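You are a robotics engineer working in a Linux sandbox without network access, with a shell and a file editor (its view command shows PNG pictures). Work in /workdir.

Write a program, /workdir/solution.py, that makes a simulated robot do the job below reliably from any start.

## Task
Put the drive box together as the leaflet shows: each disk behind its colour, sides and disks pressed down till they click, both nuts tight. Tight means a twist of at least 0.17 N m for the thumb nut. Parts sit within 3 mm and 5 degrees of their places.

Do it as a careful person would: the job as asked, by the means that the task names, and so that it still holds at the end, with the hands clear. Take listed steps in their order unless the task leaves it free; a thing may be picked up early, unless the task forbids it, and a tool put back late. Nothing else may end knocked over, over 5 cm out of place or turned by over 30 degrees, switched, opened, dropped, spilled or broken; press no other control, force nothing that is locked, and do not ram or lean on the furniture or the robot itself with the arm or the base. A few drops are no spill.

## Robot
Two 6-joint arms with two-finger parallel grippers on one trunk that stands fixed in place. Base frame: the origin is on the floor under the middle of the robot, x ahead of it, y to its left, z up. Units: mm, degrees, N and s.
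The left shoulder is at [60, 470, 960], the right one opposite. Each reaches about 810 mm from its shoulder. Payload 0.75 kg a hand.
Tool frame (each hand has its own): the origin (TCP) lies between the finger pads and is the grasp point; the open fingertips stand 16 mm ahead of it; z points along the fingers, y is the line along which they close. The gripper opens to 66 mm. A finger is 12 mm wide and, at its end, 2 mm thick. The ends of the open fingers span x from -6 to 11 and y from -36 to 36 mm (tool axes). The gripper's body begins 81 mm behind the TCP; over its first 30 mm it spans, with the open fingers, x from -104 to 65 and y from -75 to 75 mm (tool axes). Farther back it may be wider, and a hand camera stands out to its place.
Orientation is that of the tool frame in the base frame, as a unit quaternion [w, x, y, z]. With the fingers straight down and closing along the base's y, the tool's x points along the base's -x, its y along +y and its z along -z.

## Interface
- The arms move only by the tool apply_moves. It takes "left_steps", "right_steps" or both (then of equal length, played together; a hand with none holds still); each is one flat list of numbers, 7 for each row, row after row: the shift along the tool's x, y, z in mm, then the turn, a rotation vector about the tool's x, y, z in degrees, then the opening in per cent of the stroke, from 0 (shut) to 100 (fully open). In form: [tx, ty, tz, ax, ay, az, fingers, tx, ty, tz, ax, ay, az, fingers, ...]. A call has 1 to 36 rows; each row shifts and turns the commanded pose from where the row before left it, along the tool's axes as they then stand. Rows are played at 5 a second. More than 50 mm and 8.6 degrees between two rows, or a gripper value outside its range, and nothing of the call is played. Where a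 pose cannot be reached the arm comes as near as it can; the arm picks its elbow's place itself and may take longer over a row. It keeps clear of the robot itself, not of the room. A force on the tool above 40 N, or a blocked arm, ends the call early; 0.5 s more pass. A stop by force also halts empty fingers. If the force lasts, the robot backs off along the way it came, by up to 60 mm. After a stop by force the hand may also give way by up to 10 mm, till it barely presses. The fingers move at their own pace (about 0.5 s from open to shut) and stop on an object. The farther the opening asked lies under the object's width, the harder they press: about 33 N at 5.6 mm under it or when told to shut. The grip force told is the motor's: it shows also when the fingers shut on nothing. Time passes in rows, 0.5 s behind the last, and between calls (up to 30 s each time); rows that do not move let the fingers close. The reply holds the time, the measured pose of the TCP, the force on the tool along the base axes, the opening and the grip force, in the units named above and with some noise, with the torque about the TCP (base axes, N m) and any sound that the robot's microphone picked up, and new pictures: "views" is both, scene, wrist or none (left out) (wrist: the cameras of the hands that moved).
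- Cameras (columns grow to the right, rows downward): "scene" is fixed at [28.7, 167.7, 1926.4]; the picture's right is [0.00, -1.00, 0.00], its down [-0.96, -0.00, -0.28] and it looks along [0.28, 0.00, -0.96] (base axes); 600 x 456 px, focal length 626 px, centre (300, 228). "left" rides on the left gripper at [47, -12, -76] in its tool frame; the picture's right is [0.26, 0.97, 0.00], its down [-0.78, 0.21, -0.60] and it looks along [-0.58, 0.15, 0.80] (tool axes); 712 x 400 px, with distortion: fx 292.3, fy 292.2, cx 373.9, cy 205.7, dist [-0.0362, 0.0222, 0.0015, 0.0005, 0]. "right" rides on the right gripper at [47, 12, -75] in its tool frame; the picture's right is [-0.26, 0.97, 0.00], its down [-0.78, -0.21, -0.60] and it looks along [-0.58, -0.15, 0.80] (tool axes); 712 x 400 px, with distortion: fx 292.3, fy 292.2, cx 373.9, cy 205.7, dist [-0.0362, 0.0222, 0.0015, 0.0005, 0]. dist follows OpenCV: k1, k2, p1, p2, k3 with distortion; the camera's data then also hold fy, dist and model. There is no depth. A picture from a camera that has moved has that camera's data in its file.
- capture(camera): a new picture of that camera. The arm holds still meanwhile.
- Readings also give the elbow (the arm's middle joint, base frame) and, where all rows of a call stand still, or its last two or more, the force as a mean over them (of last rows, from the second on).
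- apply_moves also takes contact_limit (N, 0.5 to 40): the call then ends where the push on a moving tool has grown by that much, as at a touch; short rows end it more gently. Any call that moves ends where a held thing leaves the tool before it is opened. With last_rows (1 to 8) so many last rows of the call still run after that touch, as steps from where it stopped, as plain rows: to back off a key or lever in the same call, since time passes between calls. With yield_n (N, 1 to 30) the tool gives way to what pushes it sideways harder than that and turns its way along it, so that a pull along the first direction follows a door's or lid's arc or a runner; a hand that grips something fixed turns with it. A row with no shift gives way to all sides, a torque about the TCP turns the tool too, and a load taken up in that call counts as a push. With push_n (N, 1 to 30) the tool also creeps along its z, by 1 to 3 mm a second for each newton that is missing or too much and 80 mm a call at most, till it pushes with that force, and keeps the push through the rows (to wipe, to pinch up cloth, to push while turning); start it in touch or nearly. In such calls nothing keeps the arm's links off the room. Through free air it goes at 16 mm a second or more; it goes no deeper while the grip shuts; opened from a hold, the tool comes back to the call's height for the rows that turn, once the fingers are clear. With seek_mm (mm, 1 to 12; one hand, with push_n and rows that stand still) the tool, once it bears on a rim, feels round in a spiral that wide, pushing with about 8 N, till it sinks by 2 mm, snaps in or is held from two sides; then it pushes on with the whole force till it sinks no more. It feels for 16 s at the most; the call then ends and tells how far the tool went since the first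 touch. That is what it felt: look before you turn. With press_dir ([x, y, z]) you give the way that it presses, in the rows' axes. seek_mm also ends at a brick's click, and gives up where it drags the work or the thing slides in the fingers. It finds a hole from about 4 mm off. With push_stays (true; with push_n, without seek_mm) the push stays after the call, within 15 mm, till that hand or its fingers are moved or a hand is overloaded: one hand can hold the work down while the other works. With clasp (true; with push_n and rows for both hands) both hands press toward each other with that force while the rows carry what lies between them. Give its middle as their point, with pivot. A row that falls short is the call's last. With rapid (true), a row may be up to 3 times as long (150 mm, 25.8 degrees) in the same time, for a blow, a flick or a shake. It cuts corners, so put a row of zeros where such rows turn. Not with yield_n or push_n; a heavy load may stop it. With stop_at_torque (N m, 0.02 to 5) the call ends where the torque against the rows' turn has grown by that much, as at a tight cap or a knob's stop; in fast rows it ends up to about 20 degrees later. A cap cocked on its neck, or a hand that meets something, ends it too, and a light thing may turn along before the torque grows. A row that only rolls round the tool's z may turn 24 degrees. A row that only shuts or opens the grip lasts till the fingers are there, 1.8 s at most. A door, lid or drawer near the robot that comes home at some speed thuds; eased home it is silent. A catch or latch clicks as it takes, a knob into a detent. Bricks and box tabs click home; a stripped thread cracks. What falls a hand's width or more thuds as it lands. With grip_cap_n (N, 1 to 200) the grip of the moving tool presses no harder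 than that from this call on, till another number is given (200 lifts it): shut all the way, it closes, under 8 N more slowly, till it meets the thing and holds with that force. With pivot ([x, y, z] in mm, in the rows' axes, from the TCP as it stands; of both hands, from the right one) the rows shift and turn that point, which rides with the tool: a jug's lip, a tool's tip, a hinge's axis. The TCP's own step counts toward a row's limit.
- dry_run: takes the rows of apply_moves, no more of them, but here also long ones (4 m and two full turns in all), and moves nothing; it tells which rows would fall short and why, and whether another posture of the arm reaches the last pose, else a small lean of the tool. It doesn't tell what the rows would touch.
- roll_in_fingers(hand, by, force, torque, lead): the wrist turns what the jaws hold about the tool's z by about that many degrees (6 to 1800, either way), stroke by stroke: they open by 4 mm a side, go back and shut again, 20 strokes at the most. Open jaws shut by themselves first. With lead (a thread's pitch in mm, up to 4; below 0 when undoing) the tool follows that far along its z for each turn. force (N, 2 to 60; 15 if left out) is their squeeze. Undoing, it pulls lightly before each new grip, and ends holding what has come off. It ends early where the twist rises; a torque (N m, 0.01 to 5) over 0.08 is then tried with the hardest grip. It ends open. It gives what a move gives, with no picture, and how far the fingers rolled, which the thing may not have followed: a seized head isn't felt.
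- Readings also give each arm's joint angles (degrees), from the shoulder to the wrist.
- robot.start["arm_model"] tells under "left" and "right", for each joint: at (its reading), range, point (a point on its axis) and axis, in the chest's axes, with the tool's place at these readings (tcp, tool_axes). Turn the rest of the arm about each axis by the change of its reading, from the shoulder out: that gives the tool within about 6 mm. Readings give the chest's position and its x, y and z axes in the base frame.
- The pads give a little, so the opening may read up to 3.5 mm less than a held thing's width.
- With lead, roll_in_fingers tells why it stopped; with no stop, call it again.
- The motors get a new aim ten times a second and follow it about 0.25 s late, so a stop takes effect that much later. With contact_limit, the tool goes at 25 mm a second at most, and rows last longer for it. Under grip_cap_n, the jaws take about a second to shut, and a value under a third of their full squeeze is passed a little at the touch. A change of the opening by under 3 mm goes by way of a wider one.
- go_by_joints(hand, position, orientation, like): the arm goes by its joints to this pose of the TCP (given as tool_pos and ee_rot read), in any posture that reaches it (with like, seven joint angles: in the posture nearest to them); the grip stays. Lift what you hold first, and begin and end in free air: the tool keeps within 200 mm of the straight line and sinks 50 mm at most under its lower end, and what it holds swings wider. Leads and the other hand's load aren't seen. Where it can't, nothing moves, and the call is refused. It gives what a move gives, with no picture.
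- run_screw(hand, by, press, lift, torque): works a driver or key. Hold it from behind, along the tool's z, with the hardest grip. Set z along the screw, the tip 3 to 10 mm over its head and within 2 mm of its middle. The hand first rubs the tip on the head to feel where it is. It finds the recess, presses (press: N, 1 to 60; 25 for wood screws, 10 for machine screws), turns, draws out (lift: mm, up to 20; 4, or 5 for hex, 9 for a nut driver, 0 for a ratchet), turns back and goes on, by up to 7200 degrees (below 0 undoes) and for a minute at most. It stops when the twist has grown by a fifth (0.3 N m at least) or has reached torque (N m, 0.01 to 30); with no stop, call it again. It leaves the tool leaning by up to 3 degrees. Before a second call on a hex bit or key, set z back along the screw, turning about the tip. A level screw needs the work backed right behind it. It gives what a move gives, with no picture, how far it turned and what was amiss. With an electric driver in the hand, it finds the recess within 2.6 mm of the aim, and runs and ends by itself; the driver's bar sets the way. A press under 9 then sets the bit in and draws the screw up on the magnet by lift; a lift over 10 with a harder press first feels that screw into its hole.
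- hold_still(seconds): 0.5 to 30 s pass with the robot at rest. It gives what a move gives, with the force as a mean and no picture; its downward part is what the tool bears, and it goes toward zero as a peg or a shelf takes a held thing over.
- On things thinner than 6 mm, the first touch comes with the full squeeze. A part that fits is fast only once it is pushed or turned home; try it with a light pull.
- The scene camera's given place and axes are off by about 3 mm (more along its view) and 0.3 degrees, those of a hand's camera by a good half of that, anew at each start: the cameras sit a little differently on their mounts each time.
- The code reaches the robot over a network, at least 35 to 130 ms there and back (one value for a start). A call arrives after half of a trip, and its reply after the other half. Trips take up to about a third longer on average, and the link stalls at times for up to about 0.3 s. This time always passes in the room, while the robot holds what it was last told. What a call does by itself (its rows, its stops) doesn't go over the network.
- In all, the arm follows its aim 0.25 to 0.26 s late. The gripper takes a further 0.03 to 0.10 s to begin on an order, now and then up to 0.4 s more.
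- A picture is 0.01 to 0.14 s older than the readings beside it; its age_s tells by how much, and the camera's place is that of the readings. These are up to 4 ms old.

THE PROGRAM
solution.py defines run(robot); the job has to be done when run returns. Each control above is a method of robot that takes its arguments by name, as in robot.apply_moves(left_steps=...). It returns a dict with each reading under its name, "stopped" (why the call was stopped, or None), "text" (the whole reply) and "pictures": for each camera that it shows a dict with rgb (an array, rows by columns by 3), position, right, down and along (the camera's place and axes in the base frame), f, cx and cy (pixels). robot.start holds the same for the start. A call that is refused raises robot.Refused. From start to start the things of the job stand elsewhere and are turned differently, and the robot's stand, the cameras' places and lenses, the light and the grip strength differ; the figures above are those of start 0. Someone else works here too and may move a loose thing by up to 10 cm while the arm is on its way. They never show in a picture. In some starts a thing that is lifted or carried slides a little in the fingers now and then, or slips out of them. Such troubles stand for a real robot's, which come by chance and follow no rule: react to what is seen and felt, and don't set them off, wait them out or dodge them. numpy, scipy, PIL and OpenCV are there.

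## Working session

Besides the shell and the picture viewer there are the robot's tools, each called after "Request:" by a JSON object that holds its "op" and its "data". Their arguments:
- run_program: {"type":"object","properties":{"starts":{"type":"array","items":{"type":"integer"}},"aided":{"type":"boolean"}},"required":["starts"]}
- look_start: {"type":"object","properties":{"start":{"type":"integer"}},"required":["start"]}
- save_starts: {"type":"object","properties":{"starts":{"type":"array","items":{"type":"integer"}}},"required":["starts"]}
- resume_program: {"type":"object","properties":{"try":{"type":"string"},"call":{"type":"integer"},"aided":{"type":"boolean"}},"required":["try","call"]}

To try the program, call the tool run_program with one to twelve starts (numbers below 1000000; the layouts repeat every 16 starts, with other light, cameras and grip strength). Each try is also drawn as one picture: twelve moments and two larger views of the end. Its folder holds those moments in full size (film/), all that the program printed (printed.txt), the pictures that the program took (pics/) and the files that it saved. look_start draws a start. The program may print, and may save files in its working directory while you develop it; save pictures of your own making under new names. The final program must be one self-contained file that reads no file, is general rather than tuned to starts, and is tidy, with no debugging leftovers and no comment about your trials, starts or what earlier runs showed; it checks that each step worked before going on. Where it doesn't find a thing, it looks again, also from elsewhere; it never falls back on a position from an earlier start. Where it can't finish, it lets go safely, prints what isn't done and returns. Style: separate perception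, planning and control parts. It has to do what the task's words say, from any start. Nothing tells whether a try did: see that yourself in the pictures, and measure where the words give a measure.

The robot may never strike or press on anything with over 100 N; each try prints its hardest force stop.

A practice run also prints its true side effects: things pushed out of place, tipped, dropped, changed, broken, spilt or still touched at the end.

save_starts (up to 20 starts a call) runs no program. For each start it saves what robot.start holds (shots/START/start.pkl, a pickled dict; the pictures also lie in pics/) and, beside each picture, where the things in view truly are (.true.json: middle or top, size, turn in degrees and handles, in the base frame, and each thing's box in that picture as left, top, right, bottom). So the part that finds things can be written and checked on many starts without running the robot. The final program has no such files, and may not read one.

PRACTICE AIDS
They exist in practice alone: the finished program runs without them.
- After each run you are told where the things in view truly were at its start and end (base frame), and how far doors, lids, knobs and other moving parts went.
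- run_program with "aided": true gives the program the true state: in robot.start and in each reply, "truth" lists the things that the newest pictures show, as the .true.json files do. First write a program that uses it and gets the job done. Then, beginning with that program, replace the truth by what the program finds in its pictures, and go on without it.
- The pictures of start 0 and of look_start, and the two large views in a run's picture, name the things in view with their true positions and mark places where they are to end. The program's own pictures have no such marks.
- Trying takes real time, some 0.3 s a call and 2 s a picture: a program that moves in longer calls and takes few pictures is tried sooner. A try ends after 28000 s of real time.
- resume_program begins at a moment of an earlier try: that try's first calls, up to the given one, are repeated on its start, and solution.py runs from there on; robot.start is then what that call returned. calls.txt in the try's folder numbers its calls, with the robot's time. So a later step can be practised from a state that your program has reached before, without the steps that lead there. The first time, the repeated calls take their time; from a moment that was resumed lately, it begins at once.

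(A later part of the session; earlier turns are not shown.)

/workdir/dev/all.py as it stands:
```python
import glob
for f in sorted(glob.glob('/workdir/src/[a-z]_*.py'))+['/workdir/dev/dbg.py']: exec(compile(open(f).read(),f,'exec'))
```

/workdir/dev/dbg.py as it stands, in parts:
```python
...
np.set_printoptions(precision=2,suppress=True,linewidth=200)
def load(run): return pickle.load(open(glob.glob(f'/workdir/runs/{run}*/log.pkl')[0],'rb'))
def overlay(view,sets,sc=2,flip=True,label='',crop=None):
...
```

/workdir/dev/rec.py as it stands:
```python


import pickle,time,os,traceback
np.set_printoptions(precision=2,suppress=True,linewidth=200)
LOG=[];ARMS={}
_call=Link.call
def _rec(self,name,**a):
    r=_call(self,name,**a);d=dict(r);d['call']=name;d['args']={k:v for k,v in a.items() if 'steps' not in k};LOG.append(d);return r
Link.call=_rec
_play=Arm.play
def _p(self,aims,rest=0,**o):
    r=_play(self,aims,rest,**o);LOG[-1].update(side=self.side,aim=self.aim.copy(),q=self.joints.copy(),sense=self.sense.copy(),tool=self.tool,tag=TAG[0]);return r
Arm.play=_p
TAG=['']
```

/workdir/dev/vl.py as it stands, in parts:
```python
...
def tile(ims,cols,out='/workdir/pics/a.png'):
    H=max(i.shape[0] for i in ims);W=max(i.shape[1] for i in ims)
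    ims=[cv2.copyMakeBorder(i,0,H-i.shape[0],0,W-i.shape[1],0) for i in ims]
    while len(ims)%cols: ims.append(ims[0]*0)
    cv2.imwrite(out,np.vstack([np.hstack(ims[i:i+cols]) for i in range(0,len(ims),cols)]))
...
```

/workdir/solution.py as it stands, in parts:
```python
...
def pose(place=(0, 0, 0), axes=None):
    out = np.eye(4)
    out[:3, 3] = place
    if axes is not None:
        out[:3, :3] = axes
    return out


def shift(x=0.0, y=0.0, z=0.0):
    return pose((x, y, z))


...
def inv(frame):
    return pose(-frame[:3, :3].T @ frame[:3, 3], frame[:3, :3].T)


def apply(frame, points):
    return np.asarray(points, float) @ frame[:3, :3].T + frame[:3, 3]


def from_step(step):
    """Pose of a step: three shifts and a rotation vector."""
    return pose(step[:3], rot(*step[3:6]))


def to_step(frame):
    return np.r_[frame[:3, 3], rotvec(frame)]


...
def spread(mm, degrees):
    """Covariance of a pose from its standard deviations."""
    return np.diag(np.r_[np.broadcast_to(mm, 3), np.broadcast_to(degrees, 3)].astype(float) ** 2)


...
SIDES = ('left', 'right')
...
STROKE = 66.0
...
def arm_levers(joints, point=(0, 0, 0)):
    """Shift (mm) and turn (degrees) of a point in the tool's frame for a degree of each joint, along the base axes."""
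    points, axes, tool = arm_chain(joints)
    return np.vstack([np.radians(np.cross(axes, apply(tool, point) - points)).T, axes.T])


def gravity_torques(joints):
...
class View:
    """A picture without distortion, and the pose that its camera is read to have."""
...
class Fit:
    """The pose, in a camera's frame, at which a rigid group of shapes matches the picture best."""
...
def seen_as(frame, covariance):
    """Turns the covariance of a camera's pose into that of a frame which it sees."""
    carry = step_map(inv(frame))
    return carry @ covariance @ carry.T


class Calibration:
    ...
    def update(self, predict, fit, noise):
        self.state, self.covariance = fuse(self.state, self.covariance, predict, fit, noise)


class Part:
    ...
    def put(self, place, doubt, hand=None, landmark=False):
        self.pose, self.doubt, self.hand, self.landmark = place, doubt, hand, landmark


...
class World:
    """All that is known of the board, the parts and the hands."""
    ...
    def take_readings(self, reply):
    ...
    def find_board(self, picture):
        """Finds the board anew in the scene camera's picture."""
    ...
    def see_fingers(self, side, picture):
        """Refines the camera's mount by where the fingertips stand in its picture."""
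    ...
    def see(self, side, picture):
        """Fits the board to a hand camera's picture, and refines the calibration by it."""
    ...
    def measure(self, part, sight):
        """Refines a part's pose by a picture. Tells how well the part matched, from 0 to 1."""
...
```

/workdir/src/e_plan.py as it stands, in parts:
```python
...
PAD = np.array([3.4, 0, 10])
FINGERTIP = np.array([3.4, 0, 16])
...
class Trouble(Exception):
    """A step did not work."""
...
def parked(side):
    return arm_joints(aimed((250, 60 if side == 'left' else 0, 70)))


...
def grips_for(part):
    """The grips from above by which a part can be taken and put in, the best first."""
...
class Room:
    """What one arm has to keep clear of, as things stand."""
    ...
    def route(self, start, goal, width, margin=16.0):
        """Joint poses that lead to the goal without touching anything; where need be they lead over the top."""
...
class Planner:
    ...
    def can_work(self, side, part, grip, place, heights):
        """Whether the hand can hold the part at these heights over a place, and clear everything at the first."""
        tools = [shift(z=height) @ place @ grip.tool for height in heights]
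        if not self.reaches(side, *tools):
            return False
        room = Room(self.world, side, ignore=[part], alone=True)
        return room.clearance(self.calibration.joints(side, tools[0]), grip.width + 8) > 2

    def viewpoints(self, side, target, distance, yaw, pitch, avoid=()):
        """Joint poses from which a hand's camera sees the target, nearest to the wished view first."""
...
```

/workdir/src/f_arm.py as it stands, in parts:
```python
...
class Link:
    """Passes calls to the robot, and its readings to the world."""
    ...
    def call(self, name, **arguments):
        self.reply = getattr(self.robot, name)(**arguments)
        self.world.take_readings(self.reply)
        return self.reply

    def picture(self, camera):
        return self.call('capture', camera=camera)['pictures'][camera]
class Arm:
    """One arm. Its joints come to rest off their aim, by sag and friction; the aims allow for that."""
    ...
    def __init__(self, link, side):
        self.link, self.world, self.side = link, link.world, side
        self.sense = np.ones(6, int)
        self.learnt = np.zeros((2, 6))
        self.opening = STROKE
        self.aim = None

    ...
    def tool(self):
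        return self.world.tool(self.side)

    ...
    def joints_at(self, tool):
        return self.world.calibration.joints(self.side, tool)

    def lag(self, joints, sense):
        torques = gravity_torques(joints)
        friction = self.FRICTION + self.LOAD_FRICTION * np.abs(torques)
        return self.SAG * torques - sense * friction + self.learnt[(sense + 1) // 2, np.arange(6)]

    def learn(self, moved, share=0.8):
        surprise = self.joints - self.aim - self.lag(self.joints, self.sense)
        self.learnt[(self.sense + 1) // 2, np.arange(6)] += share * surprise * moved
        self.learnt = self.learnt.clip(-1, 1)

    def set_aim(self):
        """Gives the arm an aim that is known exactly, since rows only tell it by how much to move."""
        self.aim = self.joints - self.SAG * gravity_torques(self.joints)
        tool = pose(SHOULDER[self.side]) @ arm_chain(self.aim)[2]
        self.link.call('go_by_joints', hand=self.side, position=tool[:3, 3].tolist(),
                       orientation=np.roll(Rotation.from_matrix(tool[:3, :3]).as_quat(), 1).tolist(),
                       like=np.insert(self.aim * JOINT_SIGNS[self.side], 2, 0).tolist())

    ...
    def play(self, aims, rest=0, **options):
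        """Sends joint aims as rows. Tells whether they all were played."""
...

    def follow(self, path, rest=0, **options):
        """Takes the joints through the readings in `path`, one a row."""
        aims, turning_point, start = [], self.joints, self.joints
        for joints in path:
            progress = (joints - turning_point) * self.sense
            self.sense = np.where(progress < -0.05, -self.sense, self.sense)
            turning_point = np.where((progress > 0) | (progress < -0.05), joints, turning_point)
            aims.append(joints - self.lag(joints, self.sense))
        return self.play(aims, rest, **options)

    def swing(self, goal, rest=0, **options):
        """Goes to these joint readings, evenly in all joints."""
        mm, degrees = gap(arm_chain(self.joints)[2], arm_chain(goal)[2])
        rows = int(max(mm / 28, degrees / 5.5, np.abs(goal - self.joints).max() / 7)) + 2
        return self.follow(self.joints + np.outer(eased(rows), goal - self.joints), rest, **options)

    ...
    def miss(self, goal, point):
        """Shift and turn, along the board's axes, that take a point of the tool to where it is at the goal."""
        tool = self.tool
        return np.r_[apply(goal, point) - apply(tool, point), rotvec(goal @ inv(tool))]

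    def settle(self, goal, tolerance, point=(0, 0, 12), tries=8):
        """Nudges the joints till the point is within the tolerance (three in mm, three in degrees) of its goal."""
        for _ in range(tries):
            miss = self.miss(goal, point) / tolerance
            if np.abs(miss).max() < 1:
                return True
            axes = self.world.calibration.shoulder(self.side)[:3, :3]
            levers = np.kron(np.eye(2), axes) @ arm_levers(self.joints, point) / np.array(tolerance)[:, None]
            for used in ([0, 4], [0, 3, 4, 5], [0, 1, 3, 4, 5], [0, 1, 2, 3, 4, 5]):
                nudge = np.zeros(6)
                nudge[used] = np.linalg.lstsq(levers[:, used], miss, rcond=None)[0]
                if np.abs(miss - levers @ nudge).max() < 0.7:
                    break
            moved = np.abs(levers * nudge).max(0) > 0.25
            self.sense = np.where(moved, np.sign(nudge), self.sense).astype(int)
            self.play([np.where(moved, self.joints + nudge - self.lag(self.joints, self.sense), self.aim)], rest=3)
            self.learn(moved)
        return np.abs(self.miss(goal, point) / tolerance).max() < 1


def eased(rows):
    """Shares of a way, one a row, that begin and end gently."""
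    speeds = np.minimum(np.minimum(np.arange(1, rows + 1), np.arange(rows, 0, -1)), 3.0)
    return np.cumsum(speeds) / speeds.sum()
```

```bash
cd /workdir; python3 - <<'E'
s=open('/workdir/src/f_arm.py').read()
a=s.index("    def lag(self");b=s.index("    def set_aim")
s=s[:a]+'''    def lag(self, joints, sense):
        """How far the joints rest from their aim after moving up (sense 1), down (-1) or not at all (0)."""
        torques = gravity_torques(joints)
        friction = self.FRICTION + self.LOAD_FRICTION * np.abs(torques) + self.more_friction
        return self.SAG * torques + self.more_sag - sense * friction

    def learn(self):
        """Improves the model of the lag; to be called at rest after a move through free air."""
        surprise = (self.joints - self.aim - self.lag(self.joints, self.sense)).clip(-0.6, 0.6) * np.abs(self.sense)
        self.more_sag += self.LEARNING * surprise
        self.more_friction -= self.LEARNING * surprise * self.sense

'''+s[b:]
s=s.replace("        self.learnt = np.zeros((2, 6))\n","        self.more_sag, self.more_friction = np.zeros(6), np.zeros(6)\n")
s=s.replace("    ROW_MM,","    LEARNING = np.array([0.05, 0.2, 0.15, 0.1, 0.1, 0.05])\n    STIFFNESS = np.array([2.0, 4.6, 4.0, 1.0, 1.0, 0.2])\n    ROW_MM,")
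a=s.index("    def follow(self");b=s.index("    def swing")
s=s[:a]+'''    def follow(self, path, rest=0, **options):
        """Takes the joints through the readings in `path`, one a row."""
        aims, last_seen, self.sense = [], self.joints, np.zeros(6)
        for joints in path:
            moved = np.abs(joints - last_seen) > 0.08
            self.sense = np.where(moved, np.sign(joints - last_seen), self.sense)
            last_seen = np.where(moved, joints, last_seen)
            aims.append(joints - self.lag(joints, self.sense))
        return self.play(aims, rest, **options)

'''+s[b:]
a=s.index("            moved = np.abs(levers");b=s.index("def eased")
s=s[:a]+'''            self.sense = np.sign(nudge) * (np.abs(levers * nudge).max(0) > 0.4)
            self.play([self.joints + nudge - self.lag(self.joints, self.sense)], rest=2)
            self.learn()
        return np.abs(self.miss(goal, point) / tolerance).max() < 1

    def push(self, tool, newtons, point=FINGERTIP):
        """Presses straight down on something that the tool touches at this pose."""
        joints = self.joints_at(tool)
        torques = -np.degrees(arm_levers(joints, point)[2]) / 1000 * newtons
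        self.sense = np.array([0, 1, 0, 0, 0, 0])
        aim = joints - self.lag(joints, self.sense) + torques / self.STIFFNESS
        return self.play([self.aim + share * (aim - self.aim) for share in (0.4, 0.7, 1)], rest=2)

    def open(self, mm, **options):
        self.opening = float(np.clip(mm, 0, STROKE))
        return self.play([], rest=2, **options)


'''+s[b:]
s=s.replace("point=(0, 0, 12), tries=8","point=PAD, tries=5")
s=s.replace('''        self.world.take_readings(self.reply)
        return self.reply''','''        self.world.take_readings(self.reply)
        self.sounds += [line for line in self.reply['text'].split('\\n') if 'sound' in line or 'click' in line]
        return self.reply''')
open('/workdir/src/f_arm.py','w').write(s)
E
cat > src/g_skills.py <<'E'


# =====================================================================================================
# Control, part 2: skills
# =====================================================================================================

SEARCH = [(0, 0), (0, 0), (0.5, 0.3), (-0.5, -0.3), (0, 0), (0.3, -0.6), (-0.3, 0.6), (0, 0),
          (1, 0), (-1, 0), (0, 1), (0, -1)]


class Crew:
    """Both arms and their cameras."""

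    def __init__(self, robot):
        self.world = World()
        self.planner = Planner(self.world)
        self.link = Link(robot, self.world)
        self.arms = {side: Arm(self.link, side) for side in SIDES}

    def travel(self, arm, joints):
        """Takes an arm to these joint readings by a free way."""
        width = max(arm.width, arm.opening)
        way = Room(self.world, arm.side).route(arm.joints, joints, width)
        if way is None:
            raise Trouble(f'no free way for the {arm.side} arm')
        for stop in way:
            if not arm.swing(stop, rest=3 * (stop is way[-1])):
                raise Trouble(f'the {arm.side} arm was stopped: {self.link.reply["stopped"]}')
        arm.learn()

    def glide(self, arm, tool, speed=60.0, rest=2):
        if not arm.glide(tool, speed, rest):
            raise Trouble(f'the {arm.side} arm was stopped: {self.link.reply["stopped"]}')

    def look(self, arm):
        return self.world.see(arm.side, self.link.picture(arm.side))

    def take_viewpoint(self, arm, *wish, avoid=()):
        arm.opening = STROKE
        for joints in itertools.islice(self.planner.viewpoints(arm.side, *wish, avoid), 4):
            if Room(self.world, arm.side).route(arm.joints, joints, STROKE):
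                self.travel(arm, joints)
                return True
        return False

    def get_ready(self):
        for arm in self.arms.values():
            arm.set_aim()
            arm.swing(parked(arm.side), rest=2)
        self.world.find_board(self.link.picture('scene'))
        for side, wishes in CALIBRATION_VIEWS.items():
            arm = self.arms[side]
            for wish in wishes:
                if self.take_viewpoint(arm, *wish):
                    picture = self.link.picture(side)
                    self.world.see_fingers(side, picture)
                    self.world.see(side, picture)
            if side == 'right':
                self.travel(arm, parked(side))

    def close_on(self, arm, part, grip):
        """Shuts the fingers on a part and notes how it sits in them."""
        place = self.world.place(part)
        arm.open(0)
        if not grip.width - 4.5 < arm.width < grip.width + 2:
            raise Trouble(f'the fingers shut to {arm.width} mm on the {part.name}')
        x, _, z, _, swing, _ = to_step(inv(arm.tool @ pose(PAD)) @ place @ grip.tool @ pose(PAD))
        held = pose(PAD) @ from_step([x, 0, z, 0, swing, 0]) @ pose(-PAD) @ inv(grip.tool)
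        part.put(held, seen_as(pose(-PAD) @ held, spread((0.5, 0.4, 0.5), (2, 0.5, 1.5))), arm.side)

    def take(self, arm, part, grip):
        arm.opening = STROKE
        self.travel(arm, arm.joints_at(part.pose @ grip.tool @ shift(z=-50)))
        part.doubt = part.doubt + spread(1, 1)
        part.landmark = False
        if self.world.measure(part, self.look(arm)) < World.GOOD_FIT:
            raise Trouble(f'the {part.name} is not where it was')
        arm.opening = grip.width + 14
        goal = part.pose @ grip.tool
        self.glide(arm, goal @ shift(z=-24))
        arm.learn()
        self.glide(arm, goal, 30)
        arm.settle(goal, (1, 1, 1.5, 1, 1, 1))
        self.close_on(arm, part, grip)
        self.glide(arm, shift(z=45) @ goal, 30)
        arm.learn()

    def inspect(self, arm, part, watcher):
        """Measures how a part sits in the fingers, by that hand's camera and by the watching hand's."""
        part.doubt = part.doubt + seen_as(pose(-PAD) @ part.pose, spread((2, 0.1, 2), (0.5, 3, 0.5)))
        sights = [self.look(each) for each in (watcher, arm) if each]
        return max(self.world.measure(part, sight) for sight in sights)

    def height(self, part):
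        return (inv(part.seat) @ self.world.place(part))[2, 3]

    def enter(self, arm, part, rim, watcher):
        """Gets the foot of a held part into its slot, whose rim it meets at this height over its seat."""
        for count, (x, y) in enumerate(SEARCH):
            if count % 4 == 0:
                self.inspect(arm, part, watcher)
            hover = shift(x, y, rim + 3.5) @ part.seat @ inv(part.pose)
            self.glide(arm, hover, 20)
            arm.settle(hover, (0.45, 0.45, 1.8, 0.6, 0.6, 0.35), part.pose[:3, 3])
            self.glide(arm, shift(z=-8.5) @ hover, 12, rest=3)
            if self.height(part) < rim - 2.5:
                return
        raise Trouble(f'the {part.name} does not go into its slot')
E
cat >> src/e_plan.py <<'E'


CALIBRATION_VIEWS = {  # target, distance, yaw and pitch
    'right': (((0, -200, 40), 320, 10, 15), ((0, -150, 30), 260, 70, 5), ((0, -60, 30), 280, 80, 40),
              ((-20, -220, 40), 220, 10, 35)),
    'left': (((0, 60, 20), 340, 0, 0), ((0, 40, 20), 270, -80, 15), ((0, 130, 30), 280, 40, 0),
             ((0, -100, 30), 280, -45, 30))}
E
cat >> dev/rec.py <<'E'
FITS=[];VERB=[True]
def say(*a):
    s=' '.join(str(x) for x in a);open('trace.txt','a').write(f'[{len(LOG)-1+BASE[0]}] '+s+'\n')
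BASE=[0]
_fit=Fit.__init__
def _f(self,view,group,frame,cov,hiders=()):
    _fit(self,view,group,frame,cov,hiders)
    if self.count>=12: FITS.append(dict(call=view.call,cam=view.cam,n=len(group),points=apply(self.frame@inv(self._last),self.outline.points),found=self.found,score=self.score))
Fit.__init__=_f
_ref=Fit._refine
def _r(self,*a): self._last=self.frame;_ref(self,*a)
Fit._refine=_r
_view=View.__init__
def _v(self,p):
    _view(self,p);self.call,self.cam=next(((i+BASE[0],c) for i in range(len(LOG)-1,-1,-1) for c,x in LOG[i].get('pictures',{}).items() if x is p),(-1,''))
View.__init__=_v
_see=World.see
def _s(self,side,*a,**k):
    T=self.tool(side);S=_see(self,side,*a,**k);say('see',side,round(S.score,2),to_step(inv(T)@self.tool(side))[:3],'board',self.calibration.state[:4]);return S
World.see=_s
_meas=World.measure
def _m(self,part,sight,*a,**k):
    T=part.pose;r=_meas(self,part,sight,*a,**k);tr=[(t['centre'],t['yaw'],t['tilt']) for t in LOG[sight.view.call-BASE[0]].get('truth',[]) if part.name.split()[-1 if 'nut' in part.name else 0] in t['name'] and 'job' not in t['name']]
    say('measure',part.name,sight.camera,sight.view.call,round(r,2),FITS[-1]['found'].size,'step',to_step(inv(T)@part.pose),'sd',np.sqrt(np.diag(part.doubt)),'off seat',to_step(inv(part.seat)@self.place(part)),tr or '');return r
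World.measure=_m
_call2=Link.call
def _c(self,name,**a):
    n=len(self.sounds);r=_call2(self,name,**a)
    if len(self.sounds)>n: say('SOUND',self.sounds[n:])
    if r['stopped']: say('STOPPED',r['stopped'])
    if 'out of reach' in r['text']: say('REACH')
    for s in SIDES:
        if s+'_steps' in a:
            held=[p for p in self.world.parts.values() if p.hand==s];T=self.world.tool(s)
            say('  move',s,len(a[s+'_steps'])//7,'t',r['time_s'],'tip',apply(T,FINGERTIP),'w',r[s+'_width'],r[s+'_grip_force'],'F',r.get(s+'_mean force',r[s+'_contact_force']),*[('held',to_step(inv(p.seat)@self.world.place(p)).round(1).tolist()) for p in held])
    return r
Link.call=_c
def checkpoint(c,name):
    r=c.link.robot;rep=c.link.reply;c.link.robot=c.link.reply=None
    st=dict(call=len(LOG)-1+BASE[0],cal=c.world.calibration.__dict__,parts={n:{k:v for k,v in p.__dict__.items() if k!='shape'} for n,p in c.world.parts.items()},arms={s:{k:v for k,v in a.__dict__.items() if k not in('link','world')} for s,a in c.arms.items()})
    c.link.robot=r;c.link.reply=rep;pickle.dump(st,open(f'cp_{st["call"]}.pkl','wb'));say('CHECKPOINT',name)
def restore(c,path):
    st=pickle.load(open(path,'rb'));BASE[0]=st['call'];c.world.calibration.__dict__.update(st['cal'])
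    for n,d in st['parts'].items(): c.world.parts[n].__dict__.update({k:v for k,v in d.items() if k!='rack'})
    for s,d in st['arms'].items(): c.arms[s].__dict__.update(d)
def finish():
    for l in LOG:
        for p in l.get('pictures',{}).values(): p['png']=cv2.imencode('.png',np.asarray(p.pop('rgb'),np.uint8))[1]
    pickle.dump([{}]*BASE[0]+LOG,open('log.pkl','wb'));pickle.dump(FITS,open('fits.pkl','wb'))
E
cat > dev/e6.py <<'E'

def run(robot):
    LOG.append(dict(robot.start));c=Crew(robot);W=c.world
    try:
        c.get_ready();checkpoint(c,'ready');a,r=c.arms['left'],c.arms['right']
        for name,rim in(('backplane',5),('rear panel',8),('front panel',8)):
            part=W.parts[name];g=next(g for g in grips_for(part) if c.planner.can_work('left',part,g,part.pose,(0,45)) and c.planner.can_work('left',part,g,part.seat,(0,40,130)))
            c.take(a,part,g);checkpoint(c,name+' taken')
            top=shift(z=30 if name=='backplane' else 40)@part.seat@inv(part.pose)
            c.travel(a,a.joints_at(top))
            ok=c.take_viewpoint(r,part.seat[:3,3]+(0,0,20),280,45,30)
            c.inspect(a,part,r)
            c.glide(a,shift(z=rim+9)@part.seat@inv(part.pose),30);a.learn()
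            c.enter(a,part,rim,r)
            T=a.tool;T=shift(z=-c.height(part))@T
            for f in ((4,) if name=='backplane' else (4,8,12,16,20,24)):
                n=len(c.link.sounds);a.push(T,f)
                if len(c.link.sounds)>n:break
            a.push(T,0);a.open(g.width+8);c.glide(a,a.tool@shift(z=-50));part.put(part.seat,spread((.5,.5,3),1));a.open(66)
            for x in(a,r): W.measure(part,c.look(x))
            part.landmark=True;c.travel(r,parked('right'));checkpoint(c,name+' in')
    except Exception: traceback.print_exc()
    finally: finish()
E
cat > dev/mk.sh <<'E'
cd /workdir; cat src/[a-z]_*.py dev/rec.py dev/$1.py > solution.py; python3 -m py_compile solution.py
E
python3 - <<'E'
s=open('/workdir/dev/dbg.py').read()
s=s.replace("def load(run): return pickle.load(open(glob.glob(f'/workdir/runs/{run}*/log.pkl')[0],'rb'))","""def folder(run): return sorted(glob.glob(f'/workdir/runs/{run}*'),key=len)[0]
class Pic(dict):
    def __missing__(s,k):
        if k=='rgb': return cv2.imdecode(s['png'],1)
        raise KeyError(k)
def load(run):
    L=pickle.load(open(folder(run)+'/log.pkl','rb'))
    for l in L:
        for c,p in l.get('pictures',{}).items(): l['pictures'][c]=Pic(p)
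    return L""")
open('/workdir/dev/dbg.py','w').write(s)
E
cat > dev/vf.py <<'E'
# vf.py run scale cols call[:crop] ... ; prefix call with r for raw (no overlay)
exec(open('/workdir/dev/all.py').read())
L=load(sys.argv[1]);F=pickle.load(open(folder(sys.argv[1])+'/fits.pkl','rb'));ims=[]
for f in sys.argv[4:]:
    crop=None
    if ':' in f: f,crop=f.split(':');crop=list(map(int,crop.split(',')))
    raw=f[0]=='r';i=int(f.lstrip('r'));cam=list(L[i]['pictures'])[0];v=View(L[i]['pictures'][cam])
    fs=[x for x in F if x['call']==i and not raw]
    ims.append(overlay(v,[(x['points'],x['found'],(0,255,0) if k==0 else (255,255,0)) for k,x in enumerate(fs)],float(sys.argv[2]),cam!='scene',f'{i} {cam} '+' '.join('%.2f'%x['score'] for x in fs),crop))
tile(ims,int(sys.argv[3]))
E
sh dev/mk.sh e6
```

```text
(no output)
```

Request:
{"op": "run_program", "data": {"starts": [2], "aided": true}}

```text
start 2: the program ran to its end; ended at 225 s after 123 calls; force stops 0; side effects: none; picture: runs/009_start2/film.png
truly, at the start (base frame, mm): backplane board middle [350.0, 125.0, 764.0], turned -90.0 degrees; fan cassette middle [430.0, -161.0, 802.0], turned -90.0 degrees; dust filter middle [430.0, -101.0, 802.0], turned -90.0 degrees; controller card middle [430.0, -47.0, 802.0], turned -90.0 degrees; drive box lid middle [524.0, 484.0, 761.0], turned -105.0 degrees; front side panel middle [465.0, 327.0, 807.0], turned 0.0 degrees; rear side panel middle [465.0, 278.0, 807.0], turned 0.0 degrees; red disk drive middle [550.0, -119.0, 805.0], turned -90.0 degrees; yellow disk drive middle [550.0, -35.0, 805.0], turned -90.0 degrees; green disk drive middle [550.0, -161.0, 805.0], turned -90.0 degrees; blue disk drive middle [550.0, -77.0, 805.0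], turned -90.0 degrees; thumb nut middle [332.0, -61.0, 760.0], turned -56.0 degrees; thumb nut middle [333.0, -134.0, 760.0], turned 150.0 degrees; drive box base middle [470.0, 125.0, 821.0], turned -90.0 degrees; blue job board middle [455.0, 125.0, 762.0], turned -90.0 degrees
truly, at the end (base frame, mm): backplane board middle [470.0, 133.0, 770.0], turned -90.0 degrees; fan cassette middle [430.0, -161.0, 802.0], turned -90.0 degrees; dust filter middle [430.0, -101.0, 802.0], turned -90.0 degrees; controller card middle [430.0, -48.0, 802.0], turned -90.0 degrees; drive box lid middle [524.0, 484.0, 761.0], turned -105.0 degrees; front side panel middle [435.0, 125.0, 821.0], turned -90.0 degrees; rear side panel middle [505.0, 125.0, 821.0], turned -90.0 degrees; red disk drive middle [550.0, -119.0, 805.0], turned -90.0 degrees; yellow disk drive middle [550.0, -35.0, 805.0], turned -90.0 degrees; green disk drive middle [550.0, -161.0, 805.0], turned -90.0 degrees; blue disk drive middle [550.0, -77.0, 805.0], turned -90.0 degrees; thumb nut middle [332.0, -61.0, 760.0], turned -56.0 degrees; thumb nut middle [333.0, -134.0, 760.0], turned 150.0 degrees; drive box base middle [470.0, 125.0, 821.0], turned -90.0 degrees; blue job board middle [455.0, 125.0, 762.0], turned -90.0 degrees; drive box leaflet middle [767.0, 58.0, 873.0], turned -95.0 degrees
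```

```bash
cd /workdir; cut -c1-230 runs/009*/trace.txt | tail -n +18 | head -120
```

```text
[21] see left 0.74 [-0.05 -0.1  -0.04] board [469.63 122.52 750.93  -0.29]
[22]   move left 21 t 55.6 tip [-108.39  -20.55  144.36] w 66.1 0.0 F [5.11, -6.83, -1.77]
[23] see left 0.78 [-0.52 -0.31 -0.31] board [469.88 122.36 750.64  -0.32]
[23] CHECKPOINT ready
[24]   move left 14 t 59.3 tip [-123.04   -5.43   60.34] w 66.1 0.0 F [-5.01, 6.23, 0.69]
[25] see left 0.8 [-0.06 -0.26 -0.26] board [469.82 122.62 750.73  -0.34]
[25] measure backplane left 25 0.72 918 step [ 0.14 -0.08 -0.32  0.24 -0.15  0.12] sd [0.14 0.13 0.17 0.19 0.33 0.08] off seat [-119.86   -8.08   -6.02    0.24   -0.15    0.12] [([350.0, 125.0, 764.0], -90.0, 0)]
[26]   move left 5 t 61.4 tip [-122.49   -5.82   35.11] w 22.1 0.0 F [0.13, -0.55, 2.62]
[27]   move left 6 t 63.1 tip [-121.77   -4.93   10.82] w 22.1 0.0 F [0.83, -0.93, 2.84]
[28]   move left 3 t 64.3 tip [-121.57   -5.55   10.83] w 22.1 0.0 F [-0.49, 0.68, -0.72]
[29]   move left 2 t 65.5 tip [-121.67   -5.88   11.03] w 6.8 33.1 F [-0.94, 0.78, -0.43]
[30]   move left 10 t 68.1 tip [-121.2    -5.4    55.28] w 6.8 33.5 F [0.4, -0.55, -5.53] ('held', [-119.4, -7.4, 38.3, 0.5, -0.2, 0.1])
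[30] CHECKPOINT backplane taken
[31]   move left 4 t 69.6 tip [-61.59  -4.06 103.72] w 6.8 32.8 F [-6.3, 6.5, 0.0] ('held', [-59.8, -6.1, 86.6, -0.8, -1.0, 0.3])
[32]   move left 7 t 71.6 tip [-2.04  2.4  45.71] w 6.8 33.1 F [-7.85, 6.73, 0.19] ('held', [-0.3, 0.4, 28.7, 0.4, 0.3, 0.2])
[33]   move right 23 t 77.0 tip [-124.61  -87.71  118.76] w 66.1 0.1 F [-3.03, -6.14, 1.54]
[34] see right 0.77 [-0.32  0.1   0.47] board [470.16 122.42 750.94  -0.25]
[35] see left 0.6 [-0.21 -0.42 -0.31] board [469.64 122.77 751.27  -0.21]
[35] measure backplane right 34 0.75 311 step [-0.45  0.01  0.87  0.43  0.08  0.55] sd [0.53 0.35 0.33 0.19 0.33 0.35] off seat [-0.16 -0.21 29.81  0.75  0.3   0.65] [([470.0, 133.0, 800.0], -90.0, 1)]
[35] measure backplane left 35 0.62 762 step [ 0.15 -0.01 -0.47 -0.32 -0.05 -0.41] sd [0.11 0.1  0.11 0.09 0.2  0.06] off seat [-0.01 -0.21 29.34  0.44  0.26  0.24] [([470.0, 133.0, 800.0], -90.0, 1)]
[36]   move left 5 t 79.3 tip [-2.07  2.04 30.19] w 6.8 33.3 F [0.92, -0.42, 2.53] ('held', [-0.6, 0.1, 13.5, 0.2, -0.0, 0.3])
[37] see right 0.76 [-0.06  0.1   0.1 ] board [469.64 122.7  751.29  -0.2 ]
[38] see left 0.51 [-0.09 -0.09 -0.03] board [469.51 122.79 751.35  -0.2 ]
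[38] measure backplane right 37 0.72 315 step [-0.13  0.01  0.55  0.19 -0.65  0.11] sd [0.39 0.15 0.28 0.17 0.35 0.26] off seat [-0.6   0.   14.11  0.42 -0.68  0.4 ] [([470.0, 133.0, 784.0], -90.0, 0)]
[38] measure backplane left 38 0.62 769 step [ 0.15 -0.   -0.47 -0.23  0.2  -0.11] sd [0.11 0.09 0.11 0.09 0.2  0.06] off seat [-0.45  0.   13.64  0.19 -0.47  0.29] [([470.0, 133.0, 784.0], -90.0, 0)]
[39]   move left 4 t 81.4 tip [-3.37  2.8  23.96] w 6.8 32.9 F [-7.28, 6.02, 1.76] ('held', [-1.8, 0.8, 7.4, 0.2, 0.2, -0.3])
[40]   move left 3 t 82.6 tip [-1.53  0.97 23.95] w 6.8 32.9 F [2.32, -1.77, -0.6] ('held', [-0.0, -1.0, 7.3, -0.2, -0.3, 0.1])
[41]   move left 3 t 83.7 tip [-1.14  1.68 23.94] w 6.8 33.0 F [1.16, -1.85, -1.51] ('held', [0.4, -0.3, 7.3, -0.1, -0.2, 0.1])
[42]   move left 7 t 85.7 tip [-1.72  2.21 17.16] w 6.8 32.9 F [-1.84, 1.32, 3.65] ('held', [-0.2, 0.2, 0.5, 0.1, 0.0, -0.0])
[43]   move left 5 t 87.2 tip [-1.53  2.12 16.75] w 6.8 32.8 F [-5.98, 4.93, 7.85] ('held', [0.0, 0.1, 0.2, 0.1, 0.0, -0.1])
[44]   move left 5 t 88.8 tip [-1.33  1.92 16.86] w 6.8 33.0 F [-1.57, 1.18, 2.72] ('held', [0.2, -0.1, 0.3, 0.1, 0.0, -0.1])
[45]   move left 2 t 90.4 tip [-1.33  1.82 16.66] w 15.8 0.1 F [3.86, -3.37, 0.22] ('held', [0.2, -0.2, 0.1, 0.1, 0.0, -0.1])
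[46]   move left 7 t 92.4 tip [-1.05  1.21 66.23] w 15.8 0.1 F [0.87, -1.09, -4.79] ('held', [0.5, -0.8, 49.6, 0.3, 0.2, -0.1])
[47]   move left 2 t 94.5 tip [-0.95  1.31 65.73] w 65.7 0.0 F [5.33, -4.39, 0.43]
[48] see left 0.68 [ 0.08 -0.05 -0.04] board [469.58 122.77 751.39  -0.19]
[48] measure backplane left 48 0.62 938 step [ 0.06  0.03  0.07 -0.07 -0.58  0.  ] sd [0.13 0.13 0.17 0.21 0.33 0.08] off seat [ 0.06  0.03  0.07 -0.07 -0.58  0.  ] [([470.0, 133.0, 770.0], -90.0, 0)]
[49] see right 0.74 [-0.17  0.24  0.22] board [469.57 122.55 751.41  -0.14]
[49] measure backplane right 49 0.81 289 step [-0.01  0.08  0.16  0.11  0.04  0.01] sd [0.13 0.12 0.14 0.13 0.24 0.08] off seat [ 0.05  0.11  0.23  0.04 -0.54  0.01] [([470.0, 133.0, 770.0], -90.0, 0)]
[50]   move right 23 t 100.5 tip [-163.29 -594.91  262.44] w 66.1 0.1 F [5.47, 0.25, 1.37]
[50] CHECKPOINT backplane in
[51]   move left 8 t 102.9 tip [-18.52  87.5  210.39] w 65.7 0.1 F [7.1, -5.6, -0.4]
[52]   move left 8 t 105.1 tip [-25.22 152.12 140.84] w 65.7 0.1 F [7.22, -3.97, -1.2]
[53] see left 0.78 [ 0.31 -0.53  0.13] board [469.6  123.27 751.48  -0.14]
[53] measure rear panel left 53 0.65 338 step [-1.72 -0.47 -0.44 -0.13  0.42  0.18] sd [0.29 0.64 0.43 0.27 0.13 0.08] off seat [-41.63 154.08 -14.44  -0.43   0.22  90.18] [([465.0, 278.0, 807.0], 0.0, 0)]
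[54]   move left 5 t 107.0 tip [-22.06 148.93 117.73] w 20.9 0.1 F [0.82, -0.66, 3.43]
[55]   move left 7 t 109.0 tip [-18.73 151.83  91.77] w 20.9 0.0 F [0.86, -0.84, 3.23]
[56]   move left 2 t 110.2 tip [-19.06 152.24  91.17] w 6.3 33.3 F [-0.57, 0.01, 3.84]
[57]   move left 10 t 112.8 tip [-21.73 151.95 132.21] w 6.1 32.8 F [0.83, -0.68, -5.8] ('held', [-45.2, 154.1, 26.5, -0.0, 0.7, 90.1])
[57] CHECKPOINT rear panel taken
[58]   move left 7 t 115.6 tip [-65.64 176.58 269.82] w 6.1 32.4 F [4.1, -1.8, -1.7] ('held', [-81.1, 174.9, 165.6, -6.0, -1.3, 90.4])
[59]   move left 18 t 119.7 tip [-16.    51.9  321.99] w 6.1 32.9 F [-9.7, 6.0, -6.3] ('held', [-43.1, 32.2, 217.9, -3.3, -4.6, -0.9])
[60]   move left 11 t 122.5 tip [ 31.51  17.44 143.32] w 6.1 32.9 F [-6.41, 5.25, -0.6] ('held', [-3.0, 3.5, 37.6, 0.2, 0.2, 0.0])
[61]   move right 22 t 127.7 tip [-114.75 -113.9   136.96] w 66.1 0.0 F [-3.02, -5.66, 1.26]
[62] see right 0.74 [-0.16  0.41 -0.02] board [469.7  123.24 751.37  -0.08]
[63] see left 0.73 [0.03 0.08 0.02] board [469.68 123.27 751.35  -0.08]
[63] measure rear panel right 62 0.88 412 step [-1.29  5.69 -4.97  3.27  0.65 -0.38] sd [0.42 0.34 0.22 0.11 0.24 0.17] off seat [-3.7   8.77 32.57  3.48  0.79 -0.4 ] [([502.0, 131.0, 853.0], -90.0, 4)]
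[63] measure rear panel left 63 0.78 158 step [ 1.08  0.42  0.    0.15 -0.59  0.33] sd [0.17 0.22 0.18 0.09 0.08 0.1 ] off seat [-2.62  9.19 32.58  3.63  0.19 -0.09] [([502.0, 131.0, 853.0], -90.0, 4)]
[64]   move left 5 t 129.9 tip [ 32.58  15.18 125.17] w 6.1 32.9 F [12.12, -8.39, -1.45] ('held', [-2.4, 1.6, 15.2, 0.2, 0.4, -0.3])
[65] see right 0.72 [-0.04  0.03 -0.03] board [469.68 123.29 751.29  -0.07]
[66] see left 0.73 [-0.03  0.03 -0.04] board [469.61 123.35 751.3   -0.06]
[66] measure rear panel right 65 0.91 386 step [-2.78 -1.34 -0.14 -0.38  1.4  -0.49] sd [0.34 0.31 0.22 0.11 0.19 0.15] off seat [-5.21  0.29 15.09 -0.14  1.78 -0.75] [([502.0, 126.0, 836.0], -90.0, 0)]
[66] measure rear panel left 66 0.64 157 step [ 0.75  0.37 -0.2   0.02 -0.34  0.36] sd [0.16 0.23 0.17 0.1  0.08 0.1 ] off seat [-4.47  0.65 14.87 -0.12  1.45 -0.4 ] [([502.0, 126.0, 836.0], -90.0, 0)]
[67]   move left 4 t 131.9 tip [ 33.64  15.05 120.23] w 6.1 33.2 F [12.64, -8.38, -2.12] ('held', [-1.1, 1.0, 9.9, 0.2, 0.1, 0.0])
[68]   move left 3 t 133.1 tip [ 33.94  14.95 121.33] w 6.1 33.1 F [0.87, -0.59, -5.2] ('held', [-0.8, 0.9, 11.0, 0.1, 0.1, 0.0])
[69]   move left 3 t 134.2 tip [ 34.81  14.21 121.54] w 6.1 32.8 F [-1.99, 1.63, -2.27] ('held', [0.5, -0.1, 11.2, 0.0, -0.1, 0.1])
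[70]   move left 3 t 135.4 tip [ 34.26  14.76 121.63] w 6.1 32.5 F [-3.21, 2.09, -2.52] ('held', [-0.4, 0.8, 11.2, 0.2, 0.1, 0.0])
[71]   move left 3 t 136.6 tip [ 34.36  14.64 121.83] w 6.1 32.8 F [-4.81, 3.65, -2.44] ('held', [-0.3, 0.5, 11.5, 0.1, 0.1, 0.0])
[72]   move left 3 t 137.7 tip [ 34.56  14.44 122.03] w 6.1 32.9 F [-4.18, 3.24, -2.06] ('held', [-0.1, 0.3, 11.7, 0.1, 0.1, 0.0])
[73]   move left 7 t 139.7 tip [ 34.04  13.01 111.75] w 6.1 33.2 F [0.66, -0.55, 4.27] ('held', [-0.6, -1.1, 1.4, 0.1, 0.1, -0.1])
[74]   move left 5 t 141.2 tip [ 35.64  13.96 110.05] w 6.3 32.8 F [-7.51, 6.07, 7.89] ('held', [1.1, -0.4, -0.3, -0.0, 0.1, 0.2])
[75]   move left 5 t 142.8 tip [ 35.64  14.06 110.04] w 6.3 33.1 F [0.08, 1.05, 12.69] ('held', [1.1, -0.3, -0.3, -0.0, 0.1, 0.2])
[76]   move left 5 t 144.4 tip [ 35.61  14.09 109.94] w 6.3 32.8 F [-4.36, 4.15, 15.37] ('held', [0.8, -0.1, -0.4, 0.1, 0.2, 0.1])
[77]   move left 5 t 145.9 tip [ 35.7   14.1  109.94] w 6.3 32.5 F [-3.88, 3.43, 20.18] ('held', [0.8, -0.0, -0.4, 0.1, 0.2, 0.1])
[78]   move left 5 t 147.5 tip [ 35.8   14.2  109.94] w 6.3 32.6 F [0.09, 0.36, 26.07] ('held', [0.9, 0.1, -0.4, 0.1, 0.2, 0.1])
[79]   move left 5 t 149.1 tip [ 35.82  14.29 109.84] w 6.3 32.7 F [3.82, -1.6, 31.51] ('held', [1.0, 0.1, -0.5, 0.1, 0.2, 0.0])
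[80]   move left 5 t 150.6 tip [ 35.49  13.99 110.04] w 6.3 33.0 F [-5.66, 4.14, 5.42] ('held', [0.5, -0.2, -0.3, 0.1, 0.3, 0.0])
[81]   move left 2 t 152.6 tip [ 35.49  13.89 110.04] w 15.3 0.1 F [-0.43, 0.45, 0.53] ('held', [0.5, -0.3, -0.3, 0.1, 0.3, 0.0])
[82]   move left 7 t 154.6 tip [ 35.58  20.66 160.28] w 15.3 0.1 F [1.98, -1.66, -3.95] ('held', [1.2, 6.4, 49.9, 0.0, -0.0, 0.2])
[83]   move left 2 t 156.4 tip [ 35.68  20.66 160.58] w 66.1 0.1 F [-0.92, 0.67, -0.35]
[84] see left 0.71 [ 0.04 -0.01  0.03] board [469.63 123.34 751.32  -0.06]
[84] measure rear panel left 84 0.85 368 step [0.58 0.16 0.17 0.05 0.2  0.07] sd [0.2  0.42 0.39 0.17 0.08 0.07] off seat [0.58 0.16 0.17 0.05 0.2  0.07] [([505.0, 125.0, 821.0], -90.0, 0)]
[85] see right 0.73 [ 0.18 -0.54 -0.05] board [469.56 123.51 751.41  -0.16]
[85] measure rear panel right 85 0.84 314 step [ 0.   -0.6  -0.34 -0.25  0.02 -0.02] sd [0.18 0.22 0.18 0.1  0.08 0.06] off seat [ 0.58 -0.44 -0.16 -0.2   0.21  0.05] [([505.0, 125.0, 821.0], -90.0, 0)]
[86]   move right 22 t 162.1 tip [-161.59 -596.62  260.49] w 66.1 0.1 F [5.52, 0.25, 1.45]
[86] CHECKPOINT rear panel in
[87]   move left 21 t 167.0 tip [-20.1  202.01 141.6 ] w 66.1 0.0 F [8.45, -3.27, -1.03]
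[88] see left 0.82 [ 0.24  0.24 -0.19] board [469.81 123.32 751.24  -0.17]
[88] measure front panel left 88 0.76 305 step [ 0.36  0.09  0.31 -0.08  0.28 -0.05] sd [0.4  0.59 0.39 0.27 0.21 0.08] off seat [ 32.01 199.56 -13.69  -0.28   0.16  89.95] [([465.0, 327.0, 807.0], 0.0, 0)]
[89]   move left 5 t 169.0 tip [-20.29 201.87 115.04] w 21.2 0.0 F [0.76, -0.25, 3.22]
[90]   move left 6 t 170.7 tip [-21.31 201.1   91.81] w 21.2 0.0 F [0.14, -0.32, 2.64]
[91]   move left 3 t 171.9 tip [-20.38 202.08  91.9 ] w 21.2 0.1 F [4.02, -1.57, -0.29]
[92]   move left 2 t 173.2 tip [-20.25 202.07  91.8 ] w 6.3 33.0 F [5.91, -2.35, 0.6]
[93]   move left 10 t 175.7 tip [-20.16 203.07 135.62] w 6.1 32.9 F [0.96, -0.07, -5.79] ('held', [31.6, 199.8, 30.1, -0.0, 0.4, 89.9])
[93] CHECKPOINT front panel taken
[94]   move left 10 t 178.8 tip [-63.78 139.39 292.29] w 6.1 33.3 F [2.5, -0.6, -4.6] ('held', [-10.1, 122.1, 188.7, -4.8, -3.6, 45.1])
[95]   move left 13 t 181.9 tip [-36.42  16.22 142.8 ] w 6.1 33.5 F [-6.67, 6.08, -1.27] ('held', [-2.8, 1.6, 37.2, 0.2, 0.4, -0.2])
[96]   move right 3 t 183.9 tip [-185.51 -596.98  285.84] w 66.1 0.1 F [4.4, -0.9, 0.8]
[97]   move right 19 t 188.3 tip [-152.66 -100.28  174.51] w 66.1 0.1 F [-1.8, -6.0, 0.5]
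[98]   move right 6 t 190.0 tip [-160.25  -95.29  119.79] w 66.1 0.1 F [-0.32, 1.02, 2.41]
[99] see right 0.68 [ 0.04 -0.25  0.09] board [469.67 123.29 751.26  -0.2 ]
[100] see left 0.72 [-0.02 -0.15  0.03] board [469.76 123.27 751.3   -0.2 ]
[100] measure front panel right 99 0.94 285 step [ 1.46  0.18  0.13  0.04 -0.82  0.19] sd [0.43 0.29 0.18 0.09 0.29 0.2 ] off seat [-0.31  0.76 37.16  0.16 -0.6  -0.07] [([434.0, 125.0, 858.0], -90.0, 0)]
[100] measure front panel left 100 0.73 178 step [-1.24 -0.18 -0.09 -0.07  0.71 -0.08] sd [0.19 0.2  0.16 0.08 0.09 0.09] off seat [-1.55  0.58 37.05  0.08  0.11 -0.14] [([434.0, 125.0, 858.0], -90.0, 0)]
[101]   move left 6 t 192.6 tip [-35.84  15.4  119.1 ] w 6.1 32.9 F [0.92, -0.85, 1.92] ('held', [-2.1, 0.9, 13.5, 0.3, 0.3, -0.1])
[102] see right 0.65 [-0.09 -0.13  0.14] board [469.62 123.2  751.34  -0.2 ]
[103] see left 0.72 [0.03 0.03 0.13] board [469.6  123.18 751.33  -0.2 ]
[103] measure front panel right 102 0.89 291 step [ 0.96 -0.    0.01  0.03 -0.52  0.14] sd [0.36 0.28 0.19 0.1  0.22 0.2 ] off seat [-1.05  0.96 13.4   0.34 -0.17  0.03] [([434.0, 126.0, 834.0], -90.0, 0)]
[103] measure front panel left 103 0.79 179 step [-0.65 -0.12 -0.1  -0.07  0.34 -0.14] sd [0.17 0.2  0.16 0.09 0.08 0.09] off seat [-1.7   0.84 13.29  0.27  0.18 -0.11] [([434.0, 126.0, 834.0], -90.0, 0)]
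[104]   move left 3 t 194.4 tip [-35.66  14.27 115.46] w 6.1 32.7 F [-0.28, 0.23, 1.4] ('held', [-1.7, -0.8, 9.9, 0.0, 0.3, 0.2])
[105]   move left 3 t 195.5 tip [-35.12  15.   115.86] w 6.1 32.8 F [2.81, -3.01, -4.14] ('held', [-1.0, 0.1, 10.2, 0.1, 0.1, 0.1])
[106]   move left 3 t 196.7 tip [-34.89  14.88 116.36] w 6.1 32.9 F [2.03, -1.86, -5.12] ('held', [-0.6, -0.2, 10.8, 0.0, 0.1, 0.2])
[107]   move left 3 t 197.9 tip [-34.39  14.98 116.86] w 6.1 32.5 F [-1.91, 1.56, -3.27] ('held', [-0.1, -0.1, 11.2, 0.0, 0.1, 0.2])
[108]   move left 7 t 199.8 tip [-34.22  14.7  108.98] w 6.1 33.2 F [0.87, -0.23, 1.58] ('held', [-0.0, -0.0, 3.3, 0.2, 0.1, 0.1])
[109]   move left 5 t 201.4 tip [-34.66  15.2  105.58] w 6.1 32.6 F [-0.66, 0.36, 9.54] ('held', [-0.7, 0.5, -0.1, 0.2, 0.2, 0.0])
[110]   move left 5 t 203.0 tip [-34.66  15.22 105.58] w 6.1 33.1 F [-7.28, 6.84, 11.95] ('held', [-0.7, 0.7, -0.1, 0.3, 0.2, 0.0])
[111]   move left 5 t 204.5 tip [-34.55  15.31 105.58] w 6.1 33.1 F [-1.83, 1.67, 17.86] ('held', [-0.5, 0.7, -0.1, 0.3, 0.2, 0.0])
[112]   move left 5 t 206.1 tip [-34.55  15.31 105.58] w 6.1 33.2 F [0.6, -0.05, 23.39] ('held', [-0.5, 0.7, -0.1, 0.3, 0.2, 0.0])
[113]   move left 5 t 207.7 tip [-34.46  15.32 105.58] w 6.1 32.8 F [-5.33, 4.43, 24.04] ('held', [-0.5, 0.8, -0.1, 0.3, 0.2, 0.0])
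[114]   move left 5 t 209.2 tip [-34.46  15.42 105.48] w 6.1 32.6 F [-0.1, 0.17, 30.8] ('held', [-0.5, 0.9, -0.2, 0.3, 0.2, 0.1])
[115]   move left 5 t 210.8 tip [-34.76  15.12 105.68] w 6.1 32.6 F [-5.61, 4.34, 2.95] ('held', [-0.8, 0.6, 0.0, 0.3, 0.2, 0.0])
```

```bash
cd /workdir; python3 - <<'E'
exec(open('dev/all.py').read())
L=load('009');K={}
for i,l in enumerate(L):
    for x in l['text'].split('\n'): K.setdefault(x.split(':')[0],[]).append((i,x))
for k,v in K.items():
    if len(v)<20: print(v)
E
python3 dev/vf.py 009 1.1 2 37 38 65 66 102 103
```

```text
[(4, "right joints allow a turn about the tool's z of: [170.0, -170.0]"), (6, "right joints allow a turn about the tool's z of: [120.0, -220.0]"), (8, "right joints allow a turn about the tool's z of: [200.0, -150.0]"), (10, "right joints allow a turn about the tool's z of: [220.0, -120.0]"), (12, "right joints allow a turn about the tool's z of: [150.0, -190.0]"), (13, "right joints allow a turn about the tool's z of: [90.0, -260.0]"), (15, "right joints allow a turn about the tool's z of: [170.0, -170.0]"), (33, "right joints allow a turn about the tool's z of: [120.0, -230.0]"), (50, "right joints allow a turn about the tool's z of: [170.0, -170.0]"), (61, "right joints allow a turn about the tool's z of: [130.0, -220.0]"), (86, "right joints allow a turn about the tool's z of: [170.0, -170.0]"), (96, "right joints allow a turn about the tool's z of: [170.0, -170.0]"), (97, "right joints allow a turn about the tool's z of: [110.0, -240.0]"), (98, "right joints allow a turn about the tool's z of: [110.0, -240.0]"), (121, "right joints allow a turn about the tool's z of: [110.0, -240.0]"), (122, "right joints allow a turn about the tool's z of: [170.0, -170.0]"), (123, "right joints allow a turn about the tool's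 z of: [170.0, -170.0]")]
[(74, 'heard: snap'), (109, 'heard: snap')]
```

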